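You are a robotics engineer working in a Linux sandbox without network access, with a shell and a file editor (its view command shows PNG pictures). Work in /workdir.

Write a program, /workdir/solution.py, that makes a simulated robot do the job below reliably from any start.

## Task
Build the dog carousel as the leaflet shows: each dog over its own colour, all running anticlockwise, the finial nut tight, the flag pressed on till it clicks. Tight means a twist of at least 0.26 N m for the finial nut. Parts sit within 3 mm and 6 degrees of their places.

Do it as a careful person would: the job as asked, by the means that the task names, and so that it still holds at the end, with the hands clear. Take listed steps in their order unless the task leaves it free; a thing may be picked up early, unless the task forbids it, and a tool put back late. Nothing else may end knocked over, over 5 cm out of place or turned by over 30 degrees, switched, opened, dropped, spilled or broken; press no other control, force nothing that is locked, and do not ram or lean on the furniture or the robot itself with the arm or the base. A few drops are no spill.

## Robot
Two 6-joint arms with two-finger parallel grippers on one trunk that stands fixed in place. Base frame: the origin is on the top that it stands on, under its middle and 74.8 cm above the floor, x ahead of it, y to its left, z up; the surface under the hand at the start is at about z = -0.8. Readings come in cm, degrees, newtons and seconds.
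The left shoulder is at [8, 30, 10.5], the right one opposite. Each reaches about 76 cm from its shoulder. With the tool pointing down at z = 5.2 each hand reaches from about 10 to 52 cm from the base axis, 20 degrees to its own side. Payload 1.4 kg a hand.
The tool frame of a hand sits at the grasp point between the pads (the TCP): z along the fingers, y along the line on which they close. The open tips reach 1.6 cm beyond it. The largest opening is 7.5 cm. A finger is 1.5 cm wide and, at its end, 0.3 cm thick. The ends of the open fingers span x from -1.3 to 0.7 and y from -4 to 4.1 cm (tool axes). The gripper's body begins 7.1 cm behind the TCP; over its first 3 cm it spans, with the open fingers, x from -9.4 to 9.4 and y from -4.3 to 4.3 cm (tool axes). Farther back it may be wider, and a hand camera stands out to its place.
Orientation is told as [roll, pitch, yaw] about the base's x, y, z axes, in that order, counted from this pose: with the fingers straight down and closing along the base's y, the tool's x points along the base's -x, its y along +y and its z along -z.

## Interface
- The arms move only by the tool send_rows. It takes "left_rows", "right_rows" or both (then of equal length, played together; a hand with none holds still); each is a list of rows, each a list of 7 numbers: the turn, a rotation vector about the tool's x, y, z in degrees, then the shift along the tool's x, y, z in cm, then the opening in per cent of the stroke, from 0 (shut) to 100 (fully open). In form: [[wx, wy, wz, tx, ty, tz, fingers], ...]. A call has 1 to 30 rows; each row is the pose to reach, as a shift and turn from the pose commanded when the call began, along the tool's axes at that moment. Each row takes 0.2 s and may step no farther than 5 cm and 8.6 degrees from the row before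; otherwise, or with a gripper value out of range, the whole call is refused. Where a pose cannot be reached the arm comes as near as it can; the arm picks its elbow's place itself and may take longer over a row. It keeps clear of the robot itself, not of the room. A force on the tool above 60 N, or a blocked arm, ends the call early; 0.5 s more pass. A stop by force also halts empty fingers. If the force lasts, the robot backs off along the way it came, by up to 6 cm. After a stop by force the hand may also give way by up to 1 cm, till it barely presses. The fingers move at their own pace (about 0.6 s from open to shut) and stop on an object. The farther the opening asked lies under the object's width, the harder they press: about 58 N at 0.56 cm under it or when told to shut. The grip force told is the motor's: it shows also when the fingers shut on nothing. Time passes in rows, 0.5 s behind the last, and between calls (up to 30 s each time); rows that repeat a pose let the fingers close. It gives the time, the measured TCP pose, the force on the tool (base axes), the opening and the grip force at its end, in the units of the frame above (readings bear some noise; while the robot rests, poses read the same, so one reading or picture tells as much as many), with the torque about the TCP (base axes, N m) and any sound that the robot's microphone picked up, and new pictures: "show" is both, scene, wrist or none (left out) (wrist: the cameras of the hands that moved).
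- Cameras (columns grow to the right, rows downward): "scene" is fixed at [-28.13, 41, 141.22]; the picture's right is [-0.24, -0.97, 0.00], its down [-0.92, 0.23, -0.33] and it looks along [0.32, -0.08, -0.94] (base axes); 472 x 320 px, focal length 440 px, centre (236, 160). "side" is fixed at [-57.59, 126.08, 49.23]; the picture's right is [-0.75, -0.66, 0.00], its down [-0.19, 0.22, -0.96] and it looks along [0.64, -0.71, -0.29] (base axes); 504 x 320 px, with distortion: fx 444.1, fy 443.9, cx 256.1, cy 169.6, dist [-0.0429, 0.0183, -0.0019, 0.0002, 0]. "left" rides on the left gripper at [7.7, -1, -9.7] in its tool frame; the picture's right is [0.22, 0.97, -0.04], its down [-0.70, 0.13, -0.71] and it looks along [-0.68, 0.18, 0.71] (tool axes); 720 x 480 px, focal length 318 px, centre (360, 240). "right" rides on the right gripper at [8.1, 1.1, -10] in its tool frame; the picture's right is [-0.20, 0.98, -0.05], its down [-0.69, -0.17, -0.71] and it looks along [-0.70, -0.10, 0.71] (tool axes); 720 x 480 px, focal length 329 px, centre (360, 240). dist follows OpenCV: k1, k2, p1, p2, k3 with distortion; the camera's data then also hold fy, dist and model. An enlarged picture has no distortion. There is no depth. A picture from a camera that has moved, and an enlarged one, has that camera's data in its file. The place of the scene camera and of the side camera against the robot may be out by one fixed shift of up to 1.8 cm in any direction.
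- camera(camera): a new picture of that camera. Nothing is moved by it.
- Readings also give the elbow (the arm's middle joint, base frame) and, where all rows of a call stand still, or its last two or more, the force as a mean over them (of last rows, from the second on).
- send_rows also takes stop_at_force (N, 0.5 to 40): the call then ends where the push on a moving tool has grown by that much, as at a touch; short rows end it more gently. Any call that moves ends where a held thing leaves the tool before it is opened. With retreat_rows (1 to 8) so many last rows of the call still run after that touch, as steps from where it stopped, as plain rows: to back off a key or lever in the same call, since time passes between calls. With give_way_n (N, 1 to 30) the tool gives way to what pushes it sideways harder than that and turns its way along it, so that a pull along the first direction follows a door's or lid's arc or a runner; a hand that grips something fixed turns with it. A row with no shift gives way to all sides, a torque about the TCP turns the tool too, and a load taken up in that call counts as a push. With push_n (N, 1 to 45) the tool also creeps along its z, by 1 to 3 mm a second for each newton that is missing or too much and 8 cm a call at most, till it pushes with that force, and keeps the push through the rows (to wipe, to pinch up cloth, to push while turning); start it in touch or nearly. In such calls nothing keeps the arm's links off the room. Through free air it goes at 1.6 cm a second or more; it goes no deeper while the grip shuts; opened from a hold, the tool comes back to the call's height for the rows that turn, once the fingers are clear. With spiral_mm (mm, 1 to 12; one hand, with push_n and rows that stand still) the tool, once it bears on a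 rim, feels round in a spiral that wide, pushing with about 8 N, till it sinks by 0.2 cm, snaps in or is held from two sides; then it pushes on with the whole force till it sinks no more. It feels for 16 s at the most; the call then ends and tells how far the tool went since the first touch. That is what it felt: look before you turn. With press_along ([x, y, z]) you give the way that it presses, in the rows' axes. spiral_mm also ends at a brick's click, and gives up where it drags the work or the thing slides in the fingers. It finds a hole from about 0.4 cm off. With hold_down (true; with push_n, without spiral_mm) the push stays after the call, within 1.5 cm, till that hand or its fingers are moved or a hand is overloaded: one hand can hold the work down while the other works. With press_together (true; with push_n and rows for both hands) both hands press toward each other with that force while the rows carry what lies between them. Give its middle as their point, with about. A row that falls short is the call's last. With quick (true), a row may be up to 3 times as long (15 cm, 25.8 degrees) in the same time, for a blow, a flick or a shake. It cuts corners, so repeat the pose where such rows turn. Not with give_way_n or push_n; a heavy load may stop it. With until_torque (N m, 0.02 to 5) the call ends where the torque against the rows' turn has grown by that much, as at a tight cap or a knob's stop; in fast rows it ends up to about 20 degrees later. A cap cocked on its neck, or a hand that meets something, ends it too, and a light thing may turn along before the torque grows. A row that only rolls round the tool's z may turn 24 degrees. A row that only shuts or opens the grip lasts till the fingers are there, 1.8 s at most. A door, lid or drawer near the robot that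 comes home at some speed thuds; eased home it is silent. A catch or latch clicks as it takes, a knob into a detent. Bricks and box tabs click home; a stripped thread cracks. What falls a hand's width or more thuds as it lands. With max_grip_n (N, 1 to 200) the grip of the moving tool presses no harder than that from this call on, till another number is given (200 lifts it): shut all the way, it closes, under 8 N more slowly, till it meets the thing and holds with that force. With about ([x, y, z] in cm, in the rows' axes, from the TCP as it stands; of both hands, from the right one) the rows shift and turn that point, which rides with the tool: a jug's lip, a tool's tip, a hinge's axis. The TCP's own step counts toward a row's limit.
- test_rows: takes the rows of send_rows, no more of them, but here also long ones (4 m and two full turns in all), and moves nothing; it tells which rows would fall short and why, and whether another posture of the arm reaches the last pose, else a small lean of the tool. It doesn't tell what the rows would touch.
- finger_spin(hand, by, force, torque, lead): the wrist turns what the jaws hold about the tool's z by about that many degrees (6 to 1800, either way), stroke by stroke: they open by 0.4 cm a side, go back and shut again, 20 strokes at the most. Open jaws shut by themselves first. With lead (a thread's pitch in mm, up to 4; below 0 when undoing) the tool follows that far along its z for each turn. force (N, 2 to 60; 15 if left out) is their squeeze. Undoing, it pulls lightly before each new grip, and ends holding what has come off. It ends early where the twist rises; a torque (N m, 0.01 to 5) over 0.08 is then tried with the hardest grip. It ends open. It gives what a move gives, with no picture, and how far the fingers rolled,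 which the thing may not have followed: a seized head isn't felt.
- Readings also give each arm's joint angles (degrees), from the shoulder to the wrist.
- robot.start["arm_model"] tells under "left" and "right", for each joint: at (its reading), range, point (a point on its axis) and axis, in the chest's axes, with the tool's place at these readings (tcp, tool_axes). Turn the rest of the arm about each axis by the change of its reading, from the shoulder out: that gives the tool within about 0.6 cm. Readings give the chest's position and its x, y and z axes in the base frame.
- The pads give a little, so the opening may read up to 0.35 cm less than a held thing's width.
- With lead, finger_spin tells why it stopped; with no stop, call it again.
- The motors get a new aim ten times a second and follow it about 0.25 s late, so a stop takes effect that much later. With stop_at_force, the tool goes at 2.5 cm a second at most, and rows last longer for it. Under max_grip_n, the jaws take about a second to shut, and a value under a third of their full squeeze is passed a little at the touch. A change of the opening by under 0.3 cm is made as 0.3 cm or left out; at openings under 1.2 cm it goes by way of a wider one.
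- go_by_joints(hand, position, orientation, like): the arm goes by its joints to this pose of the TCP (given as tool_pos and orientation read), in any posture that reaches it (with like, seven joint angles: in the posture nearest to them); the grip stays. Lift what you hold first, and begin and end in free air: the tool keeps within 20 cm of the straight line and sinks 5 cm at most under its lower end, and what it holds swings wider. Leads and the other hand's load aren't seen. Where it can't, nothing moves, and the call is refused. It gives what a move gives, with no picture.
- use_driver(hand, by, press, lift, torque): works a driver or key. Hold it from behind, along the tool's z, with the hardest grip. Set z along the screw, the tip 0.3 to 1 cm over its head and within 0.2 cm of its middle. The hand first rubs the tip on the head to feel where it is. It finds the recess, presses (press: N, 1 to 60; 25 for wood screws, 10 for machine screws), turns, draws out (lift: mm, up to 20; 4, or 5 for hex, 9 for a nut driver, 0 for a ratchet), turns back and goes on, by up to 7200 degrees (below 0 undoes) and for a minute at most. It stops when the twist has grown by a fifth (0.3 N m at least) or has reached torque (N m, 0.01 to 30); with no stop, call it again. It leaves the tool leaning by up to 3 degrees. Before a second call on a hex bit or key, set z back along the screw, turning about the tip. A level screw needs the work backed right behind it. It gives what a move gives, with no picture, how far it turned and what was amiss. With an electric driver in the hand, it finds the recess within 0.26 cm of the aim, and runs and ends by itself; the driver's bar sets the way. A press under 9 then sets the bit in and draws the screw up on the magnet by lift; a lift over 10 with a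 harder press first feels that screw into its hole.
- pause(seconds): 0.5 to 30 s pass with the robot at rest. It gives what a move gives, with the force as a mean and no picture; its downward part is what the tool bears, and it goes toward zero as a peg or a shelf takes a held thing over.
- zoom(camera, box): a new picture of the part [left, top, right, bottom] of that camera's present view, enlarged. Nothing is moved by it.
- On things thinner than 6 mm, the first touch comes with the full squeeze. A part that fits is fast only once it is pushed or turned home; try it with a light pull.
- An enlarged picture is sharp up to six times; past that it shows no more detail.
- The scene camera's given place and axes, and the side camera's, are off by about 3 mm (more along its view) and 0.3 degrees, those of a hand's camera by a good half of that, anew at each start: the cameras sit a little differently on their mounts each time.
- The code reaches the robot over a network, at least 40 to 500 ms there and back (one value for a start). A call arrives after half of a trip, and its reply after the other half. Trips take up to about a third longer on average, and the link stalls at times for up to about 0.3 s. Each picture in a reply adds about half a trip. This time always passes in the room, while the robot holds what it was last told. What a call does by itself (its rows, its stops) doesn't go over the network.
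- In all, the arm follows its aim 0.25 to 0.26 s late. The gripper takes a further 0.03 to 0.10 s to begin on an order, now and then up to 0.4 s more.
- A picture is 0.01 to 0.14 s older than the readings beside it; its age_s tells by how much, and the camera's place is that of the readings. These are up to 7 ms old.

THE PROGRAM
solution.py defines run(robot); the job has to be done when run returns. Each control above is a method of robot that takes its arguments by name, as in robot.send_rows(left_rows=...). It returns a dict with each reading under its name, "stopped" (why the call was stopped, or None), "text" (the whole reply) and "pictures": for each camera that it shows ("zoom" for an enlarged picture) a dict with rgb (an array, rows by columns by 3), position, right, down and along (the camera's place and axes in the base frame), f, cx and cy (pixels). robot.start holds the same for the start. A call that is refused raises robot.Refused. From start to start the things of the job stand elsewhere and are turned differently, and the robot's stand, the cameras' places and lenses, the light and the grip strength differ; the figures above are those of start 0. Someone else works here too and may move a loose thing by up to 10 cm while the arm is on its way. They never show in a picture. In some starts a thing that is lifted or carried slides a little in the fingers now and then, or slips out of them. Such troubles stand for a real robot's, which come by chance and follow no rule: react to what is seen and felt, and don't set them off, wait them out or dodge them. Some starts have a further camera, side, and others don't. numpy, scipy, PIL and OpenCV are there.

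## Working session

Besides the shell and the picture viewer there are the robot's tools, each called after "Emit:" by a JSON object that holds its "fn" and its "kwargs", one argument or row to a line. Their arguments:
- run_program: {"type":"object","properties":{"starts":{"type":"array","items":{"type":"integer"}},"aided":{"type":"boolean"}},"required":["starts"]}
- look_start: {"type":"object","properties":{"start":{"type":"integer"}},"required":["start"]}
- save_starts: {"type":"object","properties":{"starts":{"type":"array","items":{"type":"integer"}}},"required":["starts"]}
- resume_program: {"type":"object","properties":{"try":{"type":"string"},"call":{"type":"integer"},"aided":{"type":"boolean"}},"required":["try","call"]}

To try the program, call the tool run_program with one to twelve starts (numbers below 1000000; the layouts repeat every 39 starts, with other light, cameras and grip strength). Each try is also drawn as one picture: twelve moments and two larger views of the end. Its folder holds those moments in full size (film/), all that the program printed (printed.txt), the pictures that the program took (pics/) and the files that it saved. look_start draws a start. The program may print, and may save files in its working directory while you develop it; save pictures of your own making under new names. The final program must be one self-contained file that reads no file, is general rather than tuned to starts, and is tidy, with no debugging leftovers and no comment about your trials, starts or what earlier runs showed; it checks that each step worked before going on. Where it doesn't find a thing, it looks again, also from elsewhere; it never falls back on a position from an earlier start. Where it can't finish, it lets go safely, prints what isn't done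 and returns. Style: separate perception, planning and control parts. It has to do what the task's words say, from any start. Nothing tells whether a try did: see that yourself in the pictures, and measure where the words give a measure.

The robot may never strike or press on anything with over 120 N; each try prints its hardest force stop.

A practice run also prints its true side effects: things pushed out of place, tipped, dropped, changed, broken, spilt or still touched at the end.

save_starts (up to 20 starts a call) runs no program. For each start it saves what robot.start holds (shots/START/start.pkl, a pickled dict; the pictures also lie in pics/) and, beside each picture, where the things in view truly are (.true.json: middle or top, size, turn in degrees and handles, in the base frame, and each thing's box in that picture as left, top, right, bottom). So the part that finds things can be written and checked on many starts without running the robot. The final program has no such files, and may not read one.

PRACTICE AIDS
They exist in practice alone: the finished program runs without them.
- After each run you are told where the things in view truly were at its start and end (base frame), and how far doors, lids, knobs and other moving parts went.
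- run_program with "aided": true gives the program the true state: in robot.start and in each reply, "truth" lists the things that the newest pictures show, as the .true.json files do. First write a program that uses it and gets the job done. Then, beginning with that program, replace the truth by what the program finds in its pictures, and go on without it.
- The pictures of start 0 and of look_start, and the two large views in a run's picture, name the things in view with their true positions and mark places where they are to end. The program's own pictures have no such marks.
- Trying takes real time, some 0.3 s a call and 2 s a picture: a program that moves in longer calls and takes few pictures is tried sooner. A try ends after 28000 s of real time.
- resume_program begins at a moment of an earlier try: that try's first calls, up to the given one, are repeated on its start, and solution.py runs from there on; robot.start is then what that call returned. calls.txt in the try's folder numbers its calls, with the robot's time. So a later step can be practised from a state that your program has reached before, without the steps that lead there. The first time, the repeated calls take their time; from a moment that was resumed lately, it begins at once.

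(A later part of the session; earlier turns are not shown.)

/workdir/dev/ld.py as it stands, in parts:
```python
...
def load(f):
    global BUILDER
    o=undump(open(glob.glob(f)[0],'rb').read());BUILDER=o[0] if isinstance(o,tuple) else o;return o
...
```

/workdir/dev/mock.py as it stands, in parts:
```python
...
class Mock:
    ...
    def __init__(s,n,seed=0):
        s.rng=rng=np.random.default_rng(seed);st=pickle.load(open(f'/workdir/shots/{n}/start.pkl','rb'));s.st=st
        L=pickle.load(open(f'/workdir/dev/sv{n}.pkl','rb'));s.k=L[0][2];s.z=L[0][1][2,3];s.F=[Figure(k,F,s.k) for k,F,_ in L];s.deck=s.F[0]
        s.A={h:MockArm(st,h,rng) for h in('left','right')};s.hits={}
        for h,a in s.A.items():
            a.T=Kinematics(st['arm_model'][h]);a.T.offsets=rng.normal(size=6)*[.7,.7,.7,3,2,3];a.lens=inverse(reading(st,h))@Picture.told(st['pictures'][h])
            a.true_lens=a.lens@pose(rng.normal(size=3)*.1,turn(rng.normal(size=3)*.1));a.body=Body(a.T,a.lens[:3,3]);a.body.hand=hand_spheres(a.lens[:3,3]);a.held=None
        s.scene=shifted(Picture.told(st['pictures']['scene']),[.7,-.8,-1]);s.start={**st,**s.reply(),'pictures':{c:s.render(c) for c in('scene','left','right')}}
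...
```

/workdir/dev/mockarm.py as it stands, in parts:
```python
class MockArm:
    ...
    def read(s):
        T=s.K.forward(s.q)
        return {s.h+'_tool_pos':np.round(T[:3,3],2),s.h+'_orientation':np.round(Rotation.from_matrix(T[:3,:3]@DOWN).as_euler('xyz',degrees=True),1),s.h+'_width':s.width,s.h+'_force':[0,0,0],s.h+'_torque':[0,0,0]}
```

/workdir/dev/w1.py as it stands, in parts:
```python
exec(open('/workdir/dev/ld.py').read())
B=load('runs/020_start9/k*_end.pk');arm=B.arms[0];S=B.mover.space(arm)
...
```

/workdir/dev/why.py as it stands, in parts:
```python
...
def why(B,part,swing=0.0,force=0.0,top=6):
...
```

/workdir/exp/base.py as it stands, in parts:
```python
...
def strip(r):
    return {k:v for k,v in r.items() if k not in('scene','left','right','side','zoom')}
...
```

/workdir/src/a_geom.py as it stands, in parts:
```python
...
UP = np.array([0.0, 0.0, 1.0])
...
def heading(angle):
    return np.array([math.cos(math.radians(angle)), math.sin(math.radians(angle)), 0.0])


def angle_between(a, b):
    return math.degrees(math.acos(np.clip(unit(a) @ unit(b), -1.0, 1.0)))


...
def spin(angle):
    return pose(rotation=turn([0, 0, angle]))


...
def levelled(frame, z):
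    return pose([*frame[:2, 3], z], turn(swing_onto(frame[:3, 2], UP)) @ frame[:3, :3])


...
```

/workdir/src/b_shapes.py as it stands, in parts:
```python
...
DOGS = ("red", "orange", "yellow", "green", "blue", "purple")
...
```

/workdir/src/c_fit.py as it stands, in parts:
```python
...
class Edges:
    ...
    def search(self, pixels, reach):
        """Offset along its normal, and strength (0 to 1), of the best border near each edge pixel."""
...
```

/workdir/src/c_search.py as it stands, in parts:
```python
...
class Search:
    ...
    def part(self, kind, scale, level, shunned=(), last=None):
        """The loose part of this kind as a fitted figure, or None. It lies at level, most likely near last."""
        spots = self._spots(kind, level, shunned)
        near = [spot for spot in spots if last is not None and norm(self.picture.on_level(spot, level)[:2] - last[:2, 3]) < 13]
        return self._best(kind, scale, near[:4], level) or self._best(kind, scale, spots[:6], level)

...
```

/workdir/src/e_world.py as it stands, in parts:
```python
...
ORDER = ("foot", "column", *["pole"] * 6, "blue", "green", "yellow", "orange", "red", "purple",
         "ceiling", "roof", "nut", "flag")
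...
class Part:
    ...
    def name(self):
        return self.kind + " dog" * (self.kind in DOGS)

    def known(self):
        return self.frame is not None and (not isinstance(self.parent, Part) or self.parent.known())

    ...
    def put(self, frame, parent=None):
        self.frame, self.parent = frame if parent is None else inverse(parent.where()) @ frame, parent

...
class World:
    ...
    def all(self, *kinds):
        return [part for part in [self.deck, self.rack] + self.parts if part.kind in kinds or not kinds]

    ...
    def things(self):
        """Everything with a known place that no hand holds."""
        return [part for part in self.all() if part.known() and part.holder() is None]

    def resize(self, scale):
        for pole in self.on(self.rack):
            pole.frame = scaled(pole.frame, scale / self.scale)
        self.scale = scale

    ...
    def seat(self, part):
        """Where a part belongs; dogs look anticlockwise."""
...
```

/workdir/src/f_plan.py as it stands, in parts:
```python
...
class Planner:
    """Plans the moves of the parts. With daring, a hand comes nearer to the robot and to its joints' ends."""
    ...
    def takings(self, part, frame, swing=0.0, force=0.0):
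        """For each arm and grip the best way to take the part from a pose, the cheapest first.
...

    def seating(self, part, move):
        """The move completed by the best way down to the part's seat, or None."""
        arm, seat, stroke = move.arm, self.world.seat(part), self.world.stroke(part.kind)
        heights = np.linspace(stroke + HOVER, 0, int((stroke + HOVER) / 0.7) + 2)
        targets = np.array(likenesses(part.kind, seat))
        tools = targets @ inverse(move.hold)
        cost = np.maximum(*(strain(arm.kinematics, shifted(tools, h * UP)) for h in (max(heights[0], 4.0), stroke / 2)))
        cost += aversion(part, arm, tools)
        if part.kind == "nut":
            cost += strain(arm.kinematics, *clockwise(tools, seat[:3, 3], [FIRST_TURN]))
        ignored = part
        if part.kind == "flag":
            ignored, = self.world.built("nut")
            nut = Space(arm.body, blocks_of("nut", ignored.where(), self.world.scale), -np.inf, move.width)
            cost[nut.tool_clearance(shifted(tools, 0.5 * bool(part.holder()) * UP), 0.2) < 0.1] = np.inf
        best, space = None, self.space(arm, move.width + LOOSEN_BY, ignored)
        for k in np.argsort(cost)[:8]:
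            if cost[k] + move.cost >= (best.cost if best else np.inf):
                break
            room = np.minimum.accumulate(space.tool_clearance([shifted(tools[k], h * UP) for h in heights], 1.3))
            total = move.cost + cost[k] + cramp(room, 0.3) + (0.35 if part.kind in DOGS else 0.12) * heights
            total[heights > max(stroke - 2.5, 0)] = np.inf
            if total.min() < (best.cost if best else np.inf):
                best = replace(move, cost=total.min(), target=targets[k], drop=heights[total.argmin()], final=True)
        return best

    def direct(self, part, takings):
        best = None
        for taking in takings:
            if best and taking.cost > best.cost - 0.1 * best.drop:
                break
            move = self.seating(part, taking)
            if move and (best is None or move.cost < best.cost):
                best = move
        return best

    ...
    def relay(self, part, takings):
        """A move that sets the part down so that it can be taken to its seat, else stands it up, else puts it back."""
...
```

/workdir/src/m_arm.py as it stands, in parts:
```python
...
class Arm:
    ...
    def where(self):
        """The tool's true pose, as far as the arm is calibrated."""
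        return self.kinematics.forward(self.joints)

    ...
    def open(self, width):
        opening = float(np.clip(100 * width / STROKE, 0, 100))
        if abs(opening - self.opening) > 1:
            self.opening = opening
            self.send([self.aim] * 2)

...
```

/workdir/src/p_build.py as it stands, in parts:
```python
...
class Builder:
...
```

```bash
cd /workdir && export OMP_NUM_THREADS=1 && cat > /tmp/r.py <<'E'
exec(open('/workdir/dev/ld.py').read())
src=open('/workdir/src/f_plan.py').read()
old=Planner.seating
import textwrap
s=textwrap.dedent(src[src.index('    def seating'):src.index('    def direct')]).replace("(0.35 if part.kind in DOGS else 0.12) * heights","0.35*heights+1.0*np.maximum(heights-2.7,0)**2");exec(s)
for f in sorted(glob.glob('runs/043_*/k*.pk')+glob.glob('runs/036_*/k*.pk')):
    kind=f[:-3].split('_')[-1]
    if kind not in DOGS: continue
    B=load(f);P=B.planner;p=B.world.all(kind)[0]
    if p.parent or not p.known() or next(q for q in B.world.parts if not q.done) is not p: continue
    T=P.takings(p,p.where());Planner.seating=old;a=P.direct(p,T)
    if a is None or a.drop<3.7: continue
    Planner.seating=seating;b=P.direct(p,T);r=P.relay(p,T);o=r and P.direct(p,P.takings(p,levelled(r.target,B.world.table)))
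    print(f[5:],'|',*[m and f'{m.arm.name[0]} w{m.width:.0f} l{angle_between(m.tool[:3,2],-UP):.0f} d{m.drop:.1f} c{m.cost:.1f} |' for m in (a,b,r,o)])
E
timeout 570 python3 /tmp/r.py | sed 's/_start/_/;s/.pk//'
```

```text
(no output)
```

```bash
cd /workdir && ls runs/*/*.pk 2>/dev/null | cut -d/ -f2 | uniq -c; du -sh runs; ls dev/*.pkl | head -30; ls /tmp
```

```text
    154 033_start20
     42 033_start22
      1 034_start62
      1 035_start62
     37 036_start29
     25 042_start66
     22 043_start42
6.5G	runs
dev/cal1.pkl
dev/cal11.pkl
dev/cal2.pkl
dev/cal3.pkl
dev/cal31.pkl
dev/cal6.pkl
dev/cal9.pkl
dev/sv0.pkl
dev/sv1.pkl
dev/sv11.pkl
dev/sv119.pkl
dev/sv25.pkl
dev/sv3.pkl
dev/sv31.pkl
dev/sv4.pkl
dev/sv44.pkl
dev/sv55.pkl
dev/sv6.pkl
dev/sv70.pkl
dev/sv9.pkl
R.pk
R2.pk
a.py
a1.py
a1.txt
a2.py
a2.txt
a3.py
a4.py
a5.py
a6.py
a7.py
b.py
bash_jobs.1000
bash_tool_ccd77566-c6f9-4617-b49e-e32588fa4a05
e.py
g.txt
line_io_timeout_responses
m0.txt
m25.txt
m3.txt
m31.txt
o1
o2
oor.py
q.py
r.py
src_031
src_032
src_033
src_036
src_v0
stop.py
t
t.py
t1.py
t2.py
t3.py
t4.py
t5.py
t6.py
w38.py
x
```

```bash
cd /workdir && export OMP_NUM_THREADS=1 && find runs -path 'runs/046_*' -prune -o \( -name '*.pk' -o -name 'o*.jpg' \) -print0 | xargs -0 rm -f; du -sh runs; cat > dev/syn.py <<'E'
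exec(open('/workdir/dev/why.py').read())
def synth(n,turned=0):
    st=pickle.load(open(f'/workdir/shots/{n}/start.pkl','rb'));L=pickle.load(open(f'/workdir/dev/sv{n}.pkl','rb'))
    class R: start=st;Refused=Exception
    B=Builder(R);W=B.world;W.resize(L[0][2]);W.table=L[0][1][2,3]
    for k,F,_ in L:
        if k!='pole': p=W.all(k)[0];p.put(F@spin(turned*(k=='deck')));p.sure=True
    W.area=cv2.convexHull(np.float32([p.where()[:2,3]+4*heading(a)[:2] for p in W.things() for a in range(0,360,45)]))[:,0]
    return B
def upto(B,kind):
    W=B.world
    for i,p in enumerate(W.parts):
        if p.kind==kind: return p
        if p.kind=='pole': p.socket=i%6
        p.put(W.seat(p),W.deck);p.done=True
SV=[0,1,3,4,6,9,11,25,31,44,55,70,119]
E
cat > /tmp/r.py <<'E'
exec(open('/workdir/dev/syn.py').read())
src=open('/workdir/src/f_plan.py').read()
old=Planner.seating
import textwrap
s=textwrap.dedent(src[src.index('    def seating'):src.index('    def direct')]).replace("(0.35 if part.kind in DOGS else 0.12) * heights","0.35*heights+1.0*np.maximum(heights-2.7,0)**2");exec(s)
for n in SV:
  B=synth(n);P=B.planner
  for kind in ORDER[8:14]:
    p=upto(B,kind)
    if not p.known(): continue
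    T=P.takings(p,p.where());Planner.seating=old;a=P.direct(p,T)
    if a is None or a.drop<3.7: continue
    Planner.seating=seating;b=P.direct(p,T);r=P.relay(p,T);o=r and P.direct(p,P.takings(p,levelled(r.target,B.world.table)))
    print(n,kind,'|',*[m and f'{m.arm.name[0]} w{m.width:.0f} l{angle_between(m.tool[:3,2],-UP):.0f} d{m.drop:.1f} c{m.cost:.1f} |' for m in (a,b,r,o)])
E
timeout 570 python3 /tmp/r.py
```

```text
912M	runs
0 blue | l w1 l8 d4.7 c4.3 | l w5 l10 d3.4 c5.6 | r w1 l10 d0.0 c0.5 | l w1 l22 d2.0 c2.7 |
0 green | l w5 l10 d4.0 c5.1 | l w5 l10 d3.4 c6.2 | l w1 l10 d0.0 c0.8 | l w1 l16 d2.7 c2.1 |
0 orange | l w1 l2 d4.7 c4.2 | l w1 l2 d4.7 c8.2 | l w1 l8 d0.0 c0.5 | l w1 l16 d2.7 c2.0 |
3 blue | l w5 l22 d4.8 c4.6 | l w5 l22 d4.1 c7.0 | l w1 l10 d0.0 c0.8 | l w5 l22 d4.1 c7.0 |
3 yellow | l w5 l28 d4.1 c5.9 | l w5 l28 d3.4 c7.1 | l w5 l16 d0.0 c3.8 | l w1 l16 d2.7 c1.8 |
3 orange | l w1 l2 d4.8 c3.6 | l w1 l2 d4.1 c6.2 | l w1 l2 d0.0 c0.9 | l w1 l10 d3.4 c3.4 |
4 green | r w1 l2 d4.7 c3.4 | l w5 l26 d2.0 c4.3 | l w1 l10 d0.0 c1.3 | l w1 l16 d2.7 c2.2 |
4 red | r w5 l22 d4.7 c7.7 | r w5 l22 d4.1 c9.5 | r w1 l28 d0.0 c0.6 | l w1 l28 d2.7 c2.8 |
9 yellow | l w5 l22 d4.6 c4.9 | l w5 l34 d1.3 c4.9 | r w1 l10 d0.0 c0.8 | l w1 l16 d2.6 c2.3 |
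11 green | l w5 l16 d3.9 c4.3 | l w5 l10 d3.3 c4.7 | l w1 l2 d0.0 c1.8 | l w1 l16 d2.6 c3.0 |
25 blue | l w5 l16 d4.0 c4.7 | l w5 l10 d3.3 c5.4 | l w1 l8 d0.0 c0.6 | l w1 l16 d2.6 c2.4 |
25 green | l w1 l2 d4.6 c3.9 | l w5 l10 d3.3 c5.1 | l w1 l4 d0.0 c0.7 | l w1 l22 d2.0 c2.8 |
25 orange | l w1 l4 d4.0 c3.6 | l w5 l34 d1.3 c4.7 | l w1 l8 d0.0 c1.7 | l w1 l16 d2.6 c2.5 |
44 yellow | l w5 l16 d4.0 c4.8 | l w5 l16 d3.3 c6.2 | l w1 l22 d0.0 c0.9 | r w1 l16 d2.7 c2.0 |
119 green | r w1 l10 d4.1 c3.9 | l w5 l34 d1.4 c5.3 | l w5 l34 d0.0 c4.8 | l w1 l16 d2.8 c1.9 |
119 purple | l w5 l16 d4.8 c4.8 | l w5 l10 d3.4 c6.7 | l w1 l10 d0.0 c1.1 | r w1 l16 d2.8 c2.0 |
```

```bash
cd /workdir && python3 - <<'E'
import glob,re,collections
N=collections.Counter();T=collections.defaultdict(list);R=collections.Counter()
for f in sorted(glob.glob('runs/0[34]*/log.txt')):
    if f<'runs/032':continue
    cur=None
    for l in open(f):
        m=re.search(r'plan (red|orange|yellow|green|blue|purple) .* w(\d)\.\d lean(\d+)',l)
        if m and 'PUSH' not in l: cur=(m[2],'RELAY' in l);N[cur]+=1;n=0
        elif 'ADVANCE' in l: cur=None
        elif cur and 'TROUBLE' in l: T[cur].append(f[5:8]+'_'+f[14:-8]+':'+l.split('TROUBLE the ')[1].strip()[-28:])
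        elif cur and ' measure ' in l:
            n+=1;R[cur]+=n==3
for k in sorted(N):print(k,N[k],'retries',R[k],T[k])
E
for s in 65 58 54 60; do echo == $s; grep -B4 "TROUBLE" runs/046_start$s/log.txt | grep -v "register\|ADVANCE\|watcher\| out " | sed 's/ [0-9]*s c[0-9]*//;s/  */ /g;s/ hand\[.*//;s/\([ [-]\)0\./\1./g' | cut -c1-140; done
```

```text
('1', False) 272 retries 15 ['032_13:g is not seen over its place', '032_2:g has shifted in the fingers', '033_17:dog is not seen in its place', '033_22:dog is not seen in its place', '036_33:left arm was stopped', '036_33:left arm was stopped', '036_33:left arm was stopped', '046_63:dog is not seen in its place', '046_65:g is not seen over its place', '046_65:dog is not seen in its place']
('1', True) 56 retries 0 []
('4', False) 81 retries 4 ['033_13:g has shifted in the fingers', '033_24:m is at the end of its reach', '046_60:g has shifted in the fingers']
('4', True) 13 retries 0 []
== 65
[204] plan column [23.68 30.05 .4 ]y0 right w3.2 lean46 q[ 71. 53. 51. 29. 74. -16.] drop2.7 c2.1 
[209] _refit column .83 n106 g1 p1 d[. . . .11 .14 . ]
[215] _refit column .31 n200 g1 p1 d[ . . . -.09 .2 . ]
[215] !! LOSE column locate sure
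[215] !! TROUBLE the column is not where it was
--
[488] measure pole .30 n197 g1 p2 d[ .16 .02 -. -. .03 -.01] deck 509/583[.02 .01 .03]
[488] find_in_hand pole .30 n194 g1 p2 d[ .26 -.03 .01 -.04 -.04 -. ]
[488] measure pole .31 n196 g1 p2 d[ .18 .06 . -.01 .03 -.01] deck 509/583[.03 .01 .05]
[489] !! TROUBLE the pole is not seen over its place
--
[507] measure pole .31 n197 g1 p2 d[ .11 .02 -. -. .02 -. ] deck 506/579[ .09 -.01 .01]
[507] find_in_hand pole .31 n201 g1 p2 d[ .2 -.05 . -.02 -.02 .01]
[507] measure pole .32 n196 g1 p2 d[ .12 .05 . -. .02 -. ] deck 502/579[ .09 -.02 .02]
[508] !! TROUBLE the pole is not seen over its place
--
[558] _refit rack .48 n266 g1 p1 d[. . .31 .06 .06 . ]
[558] inspect pole .40 n125 g1 p1 d[ 1.25 .2 . -. .01 -.01]
[562] _refit rack .31 n296 g1 p1 d[ . . -.25 -.08 -.38 . ]
[562] !! LOSE rack locate sure
[562] !! TROUBLE the pole is not where it was
--
[1042] measure purple .29 n116 g1 p2 d[-.13 -.03 -.06 . -.01 -. ] deck 179/228[-. . .] pole 142/234
[1042] find_in_hand purple .36 n122 g2 p2 d[ 1.47 .43 .75 -.19 .09 -.13]
[1042] measure purple .31 n114 g2 p2 d[-1.47 -.43 -1.17 .03 -.13 -.07] deck 179/228[-. .01 . ] pole 142/234
[1043] !! TROUBLE the purple dog is not seen over its place
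--
[1088] lower 7 calls, short .03 F[ .6 -1.3 .2]
[1092] _refit deck .64 n1913 g1 p2 d[. . .11 .02 .09 . ]
[1092] inspect purple .29 n66 g1 p2 d[ .31 -.23 -1.73 -.02 -.06 . ] seat[-1.71 . ]
[1092] !! TROUBLE the purple dog is not seen in its place
--
[1693] measure flag .28 n153 g1 p2 d[ .14 .3 .99 -.13 .1 .03] deck 0/0[.01 .04 .01] pole 143/174
[1693] find_in_hand flag .25 n158 g1 p2 d[-.61 -.54 2.45 -.1 .03 .1 ]
[1693] measure flag .32 n148 g1 p2 d[-.08 .74 4.51 -.19 .12 -.02] deck 0/0[ .36 . -.03] pole 148/192
[1694] !! TROUBLE the flag is not seen over its place
== 58
[1492] inspect purple .94 n175 g3 p3 d[-.49 -.37 -1.55 -.07 -.02 .01] seat[-1.24 -.01]
[1492] audit red .9 orange -1.9 yellow 1.0 green -.2 blue 3.1 purple -.7
[1492] plan flag [56.82 17.85 1.19]y136t90.0 left w1.5 lean40 q[ 20. 58. 48. 61. 127. 65.] drop0.0 c3.8 RELAY [33.09 31.83 1.19]y92t90.0
[1495] !! TROUBLE the left arm was stopped: held up
== 54
[918] _refit ceiling .95 n116 g1 p1 d[ . . . -.07 -.01 . ]
[921] _refit ceiling .98 n212 g1 p1 d[ . . . -.01 -.05 . ]
[926] shut 2.81 35.9
[928] > send_rows stopped in row 1 (left hand): the held thing left the tool; the commanded pose is now the measured one
[928] !! TROUBLE the left arm was stopped: stopped in row 1 (left hand): the held thing left the tool; the commanded pose is now the measure
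== 60
[893] measure red .94 n147 g2 p2 d[ 6.04 -1.95 .21 . .27 -.15] deck 244/257[-.2 .07 -.02] pole 110/164
[899] measure red .93 n150 g1 p2 d[ .89 -.39 -.23 .01 .02 -.02] deck 211/218[ .06 -. -.01] pole 97/155
[899] !! TROUBLE the red dog has shifted in the fingers
--
[1063] _refit ceiling .97 n126 g1 p1 d[ . . . -.11 .01 . ]
[1069] _refit ceiling .93 n241 g1 p1 d[ . . . .1 -.07 . ]
[1076] shut 2.9 33.1
[1078] > send_rows stopped in row 1 (left hand): the held thing left the tool; the commanded pose is now the measured one
[1078] !! TROUBLE the left arm was stopped: stopped in row 1 (left hand): the held thing left the tool; the commanded pose is now the measur
```

```bash
cd /workdir && ls && wc -l src/*.py && ls runs | tail -15 && df -h . | tail -1 && free -m | head -2
```

```text
dev
exp
m
pics
runs
shots
solution.py
src
start0
v
   189 src/a_geom.py
   216 src/b_shapes.py
   378 src/c_fit.py
   257 src/c_search.py
   374 src/c_vision.py
   265 src/d_space.py
   142 src/e_world.py
   339 src/f_plan.py
    79 src/g_views.py
   192 src/m_arm.py
   123 src/n_mover.py
   151 src/o_scout.py
   418 src/p_build.py
  3123 total
043_start47
043_start48
043_start49
043_start51
043_start53
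043_start77
046_start54
046_start56
046_start57
046_start58
046_start59
046_start60
046_start61
046_start63
046_start65
/dev/vda        252G  2.7G   79G   4% /
               total        used        free      shared  buff/cache   available
Mem:            3983         352        3594          13         275        3631
```

```bash
cd /workdir && cat src/f_plan.py
```

```text
# ======================================================================================
# Planning: how to take a part and where to bring it
# ======================================================================================

PAD = np.array([-0.2, 0.0, 1.1])
FINGER_TIPS = np.array([[0.45, 0, FINGER_END], [-0.75, 0, FINGER_END]])
PINCHES = {  # axis of the part along which the fingers close, the point between them, width, cost
    "foot": [(1, (0, 0, 0.5), 2 * FOOT_RADIUS, 0)],
    "column": [(1, (0, 0, z), 2 * COLUMN_RADIUS, cost) for z, cost in ((5.5, 0), (7.8, 0.5))],
    "pole": [(1, (0, 0, z), 2 * POLE_RADIUS, cost) for z, cost in ((8.2, 0), (10.2, 0.4), (6.8, 1.0), (5.5, 2.0))],
    "ceiling": [(1, (0, 0, CEILING_TOP + 0.85), 2 * KNOB_RADIUS, 0)],
    "roof": [(1, (0, 0, HUB_BOTTOM + 0.7), 2 * HUB_RADIUS, 0)],
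    "nut": [(1, (0, 0, 0.8), 2 * NUT_RADIUS, 0)],
    "flag": [(1, (0, 0, 0.95), 2 * CAP_RADIUS, 0)],
    **dict.fromkeys(DOGS, [(1, (0, 0, 1.3), 2 * DOG_HALF, 0), (1, (0.9, 0, 1.3), 2 * DOG_HALF, 0.5),
                           (1, (-0.9, 0, 1.3), 2 * DOG_HALF, 0.5), (0, (-0.08, 0, 1.1), 3.4, 2.0),
                           (0, (0.17, 0, 2.2), 4.88, 2.5)]),
}
ASTRIDE = [(1, (0, 0, CAP_HEIGHT + 1.2), 1.2, 0)]  # the fingers at both sides of the flag's staff and pennant
OPEN_BY, LOOSEN_BY = 1.7, 0.9
APPROACH, LIFT, HOVER = 4.0, 3.5, 1.8
FIRST_TURN = 75.0
DOG_ENDS = [(-1.4, 1.45), (1.85, 2.5)]  # x and z of the places on rump and head where a fingertip may push
STAND_OFF, SHOVE = 0.5, 5
DARING = 2.0
LEANINGS = np.array([pose(rotation=turn(lean * heading(side)) @ turn(yaw * UP) @ POINTING_DOWN)
                     for lean in (8, 20, 35, 50, 65) for side in range(0, 360, 30) for yaw in range(0, 360, 30)])


@dataclass
class Move:
    """An arm takes a part at tool, has it at hold in the tool, and lets it go at a height of drop over target.

    With a push, the fingers stay shut and go on from tool by that much.
    """
    arm: object
    tool: np.ndarray
    hold: np.ndarray
    width: float
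    cost: float = 0.0
    target: np.ndarray = None
    drop: float = 0.0
    final: bool = True
    push: np.ndarray = None


def cheapest(moves):
    return min(moves, key=lambda move: move.cost, default=None)


def likenesses(kind, frame):
    """The poses that stand for the same place of a part."""
    if kind in DOGS:
        return [frame]
    if abs(frame[2, 2]) > 0.95:
        return [frame @ spin(angle) for angle in range(0, 360, 15)]
    return [frame @ spin(bearing(frame[2, :2]))]


def grips(kind, frame, scale, pinches):
    """The ways to hold a part: the tool poses that take it so, the width between the fingers, and a cost."""
    floor = place(frame, outline_points(kind) * scale)[:, 2].min()
    frames = np.array(likenesses(kind, frame))
    rolls = (0, -12, 12) if len(frames) == 1 and kind not in DOGS + ("pole",) else (0,)
    for (axis, point, width, cost), roll in itertools.product(pinches, rolls):
        closing, point = (frames[0] @ spin(roll))[:3, axis], place(frames[0], np.array(point) * scale)
        if abs(closing[2]) > 0.35:
            continue
        lowest = max(floor + 0.12 + abs(closing[2]) * (width + OPEN_BY + 0.5) / 2, point[2] - 0.6)
        for y, lean in itertools.product([closing, -closing][:1 + (len(frames) == 1)], np.arange(-32, 50, 6)):
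            x = unit(np.cross(UP, y))
            tool = pose(point, turn(-lean * y) @ np.stack([x, y, np.cross(x, y)], 1)) @ pose(-PAD)
            tool = shifted(tool, UP * max(lowest - place(tool, FINGER_TIPS)[:, 2].min(), 0))
            dislike = (0.03 * abs(lean - 4) if kind == "pole" else 0.012 * abs(lean - 12)) + 0.06 * max(lean - 30, 0)
            yield frames @ inverse(frames[0]) @ tool, width * scale, cost + dislike + 0.15 * abs(roll)


def backed(tool, distance):
    """Tool poses drawn back, mostly along their own axis."""
    return shifted(tool @ pose([0, 0, -0.7 * distance]), 0.35 * distance * UP)


def clockwise(tool, axis, angles):
    """Tool poses turned by each of the angles about the vertical through a point."""
    return [turned_about(tool, axis, -angle * UP) for angle in angles]


def strain(kinematics, tools, force=0.0, daring=0.0):
    """How awkward tool poses are for an arm that presses down with a force; infinite where it cannot take them."""
    joints, margin = kinematics.solve(tools)
    lead = kinematics.lead(joints, PAD, -force * UP) if force else 0 * joints
    margin = np.minimum(margin, kinematics.margin(joints + lead))
    elbow, tilt = joints[:, 2], np.abs(joints[:, 4] - 90)
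    cost = (0.1 * np.maximum(8 - margin, 0) + 0.03 * np.maximum(tilt - 25, 0) + 0.004 * np.abs(joints[:, 5])
            + 0.04 * np.maximum(50 - elbow, 0) + 0.04 * np.maximum(elbow - 135, 0)
            + 0.15 * np.maximum(np.abs(lead).max(1) - 16, 0))
    return np.where((margin > 2.5 - daring) & (tilt < 62) & (elbow > 28) & (elbow < 158), cost, np.inf)


def cramp(clearance, least=0.25):
    return np.where(clearance > least, 2.0 * np.maximum(1.3 - clearance, 0) ** 2, np.inf)


def aversion(part, arm, tools):
    """The cost of tool poses for being like those in which the arm has failed with the part."""
    times = sum(np.exp(-((tools - failed) ** 2 * [4, 4, 4, 0.02]).sum((1, 2))) for other, failed in part.failures if other is arm)
    return np.where(times < 2.8, 1.5 * times, np.inf)


class Planner:
    """Plans the moves of the parts. With daring, a hand comes nearer to the robot and to its joints' ends."""

    def __init__(self, world, arms, daring=0.0):
        self.world, self.arms, self.daring = world, arms, daring

    def stands(self):
        """The robot's own fixed parts, and a fence on its right, where the cameras show too little."""
        bases = [pose(arm.kinematics.base * [1, 1, 0] + self.world.table * UP) for arm in self.arms]
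        middle = shifted(blend(*bases, 0.5), [-6, 0, 0])
        return ([Block.post(middle, 6.5, 0, 4), Block(shifted(middle, [-16, 0, 0]), [19, 5, 100]),
                 Block(pose([30, -70, 0]), [60, 20, 90])]
                + [Block(base, [5.9 - self.daring, 11.6, 2.4]) for base in bases]
                + [Block.post(base, 6.0 - self.daring / 4, 0, 11) for base in bases])

    def space(self, arm, width, without=None, load=None, more=(), below=0.0):
        roots = [Block.post(pose(other.kinematics.base), 5.5 + ARM_GAP, 0, 20) for other in self.arms if other is not arm]
        blocks = self.stands() + roots + self.world.blocks(without) + list(more)
        return Space(arm.body, blocks, self.world.table - below, min(width, STROKE), load, 4.5 - self.daring)

    def nearest(self, frame):
        """The arms, the one nearer to a place first."""
        return sorted(self.arms, key=lambda arm: norm(frame[:3, 3] - arm.kinematics.base))

    def next_part(self):
        """The part that is due. Of the poles the handiest goes first, into the farthest socket."""
        world = self.world
        part = next((part for part in world.parts if not part.done), None)
        if part is None or part.kind != "pole" or not world.deck.known():
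            return part
        poles = [pole for pole in world.all("pole") if not pole.done]
        part = next((pole for pole in poles if pole.parent is not world.rack or not pole.known()), None) or min(
            poles, key=lambda pole: next((takings[0].cost for takings in self.pickings(pole)), np.inf))
        if part.parent is not world.deck:
            base = self.nearest(world.deck.where())[0].kinematics.base
            part.socket = max(set(range(len(DOGS))) - {pole.socket for pole in world.built("pole")},
                              key=lambda socket: norm(world.seat(Part("pole", socket=socket))[:3, 3] - base))
        return part

    def when_due(self, part):
        return Planner(self.world.foreseen(part), self.arms)

    def endangered(self):
        """The loose parts that a hand can take now, but not when the carousel beside them has grown."""
        world = self.world
        for part in world.parts:
            if part.parent is None and part.known() and world.deck.known() and gap(part.frame, world.deck.frame)[0] < 18:
                if not self.when_due(part).takings(part, part.frame) and any(self.pickings(part)):
                    yield part

    def takings(self, part, frame, swing=0.0, force=0.0):
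        """For each arm and grip the best way to take the part from a pose, the cheapest first.

        With swing and force the part is then to be turned clockwise and pressed down.
        """
        world, moves = self.world, []
        own = blocks_of(part.kind, frame, world.scale)
        pinches = ASTRIDE if force and part.kind == "flag" else PINCHES[part.kind]
        for (tools, width, dislike), arm in itertools.product(grips(part.kind, frame, world.scale, pinches), self.arms):
            stages = [tools, backed(tools, APPROACH), shifted(tools, LIFT * UP)]
            work = clockwise(tools, frame[:3, 3], np.linspace(0, swing, int(swing / 30) + 1) if force else [])
            cost = np.max([strain(arm.kinematics, stage, 0.0, self.daring) for stage in stages]
                          + [strain(arm.kinematics, stage, force) for stage in work], 0)
            able, wide = np.flatnonzero(np.isfinite(cost)), min(width + OPEN_BY, STROKE)
            able = able[Space(arm.body, own, world.table, wide).tool_clearance(tools[able], 0.1) > 0.03]
            able = able[Space(arm.body, own, -np.inf, width).tool_clearance(tools[able], 0.1) > -0.2]
            if not len(able):
                continue
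            space = self.space(arm, wide, part, below=1.0)
            room = np.min([space.tool_clearance(stage[able], 1.3) for stage in stages + work + [backed(tools, 2)]], 0)
            mess = Space(arm.body, world.clutter, -np.inf, wide).tool_clearance(tools[able], 1.0)
            cost = cost[able] + cramp(room) + 1.5 * (1 - mess) + dislike + aversion(part, arm, tools[able])
            if np.isfinite(cost.min()):
                tool = tools[able[cost.argmin()]]
                moves.append(Move(arm, tool, inverse(tool) @ frame, width, float(cost.min())))
        return sorted(moves, key=lambda move: move.cost)

    def pickings(self, part):
        """The usual ways to take a part from where it is, and then the daring ones, as far as there are any."""
        return filter(None, (Planner(self.world, self.arms, daring).takings(part, part.where()) for daring in (0, DARING)))

    def turning(self, part, swings, force):
        """The move that takes a seated part so as to press it down and turn it far, and the swing of that turn."""
        ways = [(move, swing) for swing in swings for move in self.takings(part, part.where(), swing, force)]
        return min(ways, key=lambda way: way[0].cost - way[1] / 50, default=(None, 0))

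    def seating(self, part, move):
        """The move completed by the best way down to the part's seat, or None."""
        arm, seat, stroke = move.arm, self.world.seat(part), self.world.stroke(part.kind)
        heights = np.linspace(stroke + HOVER, 0, int((stroke + HOVER) / 0.7) + 2)
        targets = np.array(likenesses(part.kind, seat))
        tools = targets @ inverse(move.hold)
        cost = np.maximum(*(strain(arm.kinematics, shifted(tools, h * UP)) for h in (max(heights[0], 4.0), stroke / 2)))
        cost += aversion(part, arm, tools)
        if part.kind == "nut":
            cost += strain(arm.kinematics, *clockwise(tools, seat[:3, 3], [FIRST_TURN]))
        ignored = part
        if part.kind == "flag":
            ignored, = self.world.built("nut")
            nut = Space(arm.body, blocks_of("nut", ignored.where(), self.world.scale), -np.inf, move.width)
            cost[nut.tool_clearance(shifted(tools, 0.5 * bool(part.holder()) * UP), 0.2) < 0.1] = np.inf
        best, space = None, self.space(arm, move.width + LOOSEN_BY, ignored)
        for k in np.argsort(cost)[:8]:
            if cost[k] + move.cost >= (best.cost if best else np.inf):
                break
            room = np.minimum.accumulate(space.tool_clearance([shifted(tools[k], h * UP) for h in heights], 1.3))
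            total = move.cost + cost[k] + cramp(room, 0.3) + (0.35 if part.kind in DOGS else 0.12) * heights
            total[heights > max(stroke - 2.5, 0)] = np.inf
            if total.min() < (best.cost if best else np.inf):
                best = replace(move, cost=total.min(), target=targets[k], drop=heights[total.argmin()], final=True)
        return best

    def direct(self, part, takings):
        best = None
        for taking in takings:
            if best and taking.cost > best.cost - 0.1 * best.drop:
                break
            move = self.seating(part, taking)
            if move and (best is None or move.cost < best.cost):
                best = move
        return best

    def laying(self, part, move, frame):
        """The move completed by setting the part down on the table, or None."""
        targets = likenesses(part.kind, frame)
        if part.kind in DOGS and abs(move.hold[1, 0]) > 0.7:
            targets = [shifted(frame @ pose(rotation=turn([tilt, 0, 0])), 0.025 * abs(tilt) * UP)
                       for tilt in (0, -8, 8, -15, 15)]
        elif part.kind not in DOGS and len(targets) == 1:
            targets = [targets[0] @ spin(side - bearing(move.hold[1])) for side in (90, -90)]
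        tips = place(inverse(move.hold), FINGER_TIPS)
        targets = np.array([shifted(t, max(self.world.table + 0.1 - place(t, tips)[:, 2].min(), 0) * UP) for t in targets])
        tools = targets @ inverse(move.hold)
        space = self.space(move.arm, move.width + LOOSEN_BY, part, more=self.world.clutter, below=0.3)
        stages = [tools, shifted(tools, (LIFT + 1) * UP)]
        cost = np.max([strain(move.arm.kinematics, t) + cramp(space.tool_clearance(t, 1.3)) for t in stages], 0)
        fall = targets[:, 2, 3] - frame[2, 3]
        cost += np.where(fall < (1.2 if part.holder() else 0.4), 2 * fall, np.inf)
        if np.isfinite(cost.min()):
            return replace(move, cost=move.cost + cost.min(), target=targets[cost.argmin()], drop=0.0, final=False)
        return None

    def free_spots(self, part, count):
        """Separate places for the part among the kit's other parts, the handiest first."""
        world = self.world
        low, high = world.area.min(0), world.area.max(0)
        spots = np.array([[x, y, world.table + 0.7] for x in np.arange(low[0], high[0], 1.5)
                          for y in np.arange(low[1], high[1], 1.5)
                          if cv2.pointPolygonTest(world.area, (float(x), float(y)), False) > 0])
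        room = np.min([block.distance(spots) for block in self.stands() + world.blocks(part) + world.clutter], 0)
        room -= np.linalg.norm(outline_points(part.kind)[:, :2], axis=1).max() * world.scale
        reach = np.linalg.norm(spots - self.nearest(world.deck.where())[0].kinematics.base, axis=1)
        cost = (0.05 * np.linalg.norm(spots - part.where()[:3, 3], axis=1) + 0.2 * np.maximum(np.abs(reach - 32) - 7, 0)
                - 0.5 * np.minimum(room, 4.5) + np.where(room > 0.8, 0, np.inf))
        while count and np.isfinite(cost.min()):
            spot, count = spots[cost.argmin()], count - 1
            cost[np.linalg.norm(spots - spot, axis=1) < 5] = np.inf
            yield pose([*spot[:2], world.table])

    def relay(self, part, takings):
        """A move that sets the part down so that it can be taken to its seat, else stands it up, else puts it back."""
        back = replace(takings[0], target=takings[0].tool @ takings[0].hold, final=False)
        best, least, tried = back if part.holder() else None, np.inf, 0
        yaw, ways, later = bearing(self.world.seat(part)[:3, 0]), rests(part.kind), self.when_due(part)
        present = int(np.argmax([rest[2, :3] @ part.where()[2, :3] for rest in ways]))
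        frames = [spin(yaw + angle) @ scaled(ways[k], self.world.scale) for k in sorted({0, present})
                  for angle in ([0] if is_round(part.kind, ways[k]) else [0, 60, -60, 120, -120, 180])]
        for spot in self.free_spots(part, 10):
            for frame in spot @ frames:
                move = next(filter(None, (self.laying(part, taking, frame) for taking in takings)), None)
                if move:
                    onward = later.direct(part, later.takings(part, frame))
                    cost = move.cost + (onward.cost if onward else 50)
                    best, least = (move, cost) if cost < least else (best, least)
                    tried += 4 if onward else 1
                    if tried >= 12:
                        return best
        return best

    def pushings(self, part, point, push):
        """For each arm the best way to set the shut fingertips before a point of a part and to push it on."""
        tips = np.vstack([FINGER_TIPS + [0, y, 0] for y in (-0.28, 0.28)]) @ LEANINGS[:, :3, :3].transpose(0, 2, 1)
        tools = LEANINGS.copy()
        tools[:, :3, 3] = point - STAND_OFF * unit(push) - tips[np.arange(len(tips)), (tips @ push).argmax(1)]
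        before = [backed(tools, far) for far in (0, 2, APPROACH)]
        stages = before + [shifted(tools, STAND_OFF * unit(push) + share * push) for share in (0.5, 1)]
        for arm in self.arms:
            cost = np.max([strain(arm.kinematics, stage) for stage in stages], 0) + aversion(part, arm, tools)
            own = Space(arm.body, blocks_of(part.kind, part.where(), self.world.scale), self.world.table - 0.25, 0.0)
            able, space = np.flatnonzero(np.isfinite(cost)), self.space(arm, 0.0, part, below=1.0)
            for stage in before:
                able = able[own.tool_clearance(stage[able], STAND_OFF) > STAND_OFF - 0.12]
            cost = cost[able] + cramp(np.min([space.tool_clearance(stage[able], 1.3) for stage in stages], 0))
            if np.isfinite(cost).any():
                tool = tools[able[cost.argmin()]]
                yield Move(arm, tool, inverse(tool) @ part.where(), 0.0, float(cost.min()), push=push)

    def straightening(self, dog):
        """The push on rump or head that turns a mounted dog towards its right heading, or None."""
        frame, skew, moves = dog.where(), np.radians(np.clip(self.world.skew(dog), -25, 25)), []
        for x, z in DOG_ENDS:
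            point = place(frame, np.array([x, np.sign(x * skew) * DOG_HALF, z]) * self.world.scale)
            moves += self.pushings(dog, point, -x * skew * frame[:3, 1])
        return cheapest(moves)

    def shoving(self, part):
        """The push that brings a loose part to where it can be taken, or None."""
        world, frame, moves = self.world, part.where(), []
        edge = place(frame, outline_points(part.kind) * world.scale)
        middle = np.append(place(frame, np.array(PINCHES[part.kind][0][1]) * world.scale)[:2], edge[:, 2].min() + 0.4)
        for way in map(heading, range(0, 360, 30)):
            track = edge + np.arange(3 * SHOVE + 1)[:, None, None] * way
            room = np.min([block.distance(track).min(1) for block in self.stands() + world.blocks(part) + world.clutter], 0)
            stops = [far for far in SHOVE * np.arange(1, 4) if room[:far + 1].min() >= min(room[0] - 0.05, 1.0)]
            onward = [far + move.cost for far in stops for move in self.takings(part, shifted(frame, far * way))]
            if stops:
                behind = (middle - edge[np.abs((edge - middle) @ np.cross(UP, way)) < 1.0]) @ way
                moves += [replace(move, cost=move.cost + min(onward, default=40) - min(room[SHOVE], 3.0))
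                          for move in self.pushings(part, middle - behind.max() * way, SHOVE * way)]
        return cheapest(moves)

    def move(self, part, due, held=None):
        """The next move of a part towards its seat, or, before it is due, to a better place to wait; or None."""
        for takings in [[held]] if held else self.pickings(part):
            move = due and self.direct(part, takings) or self.relay(part, takings)
            if move:
                return move
        return None if part.parent else self.shoving(part)
```

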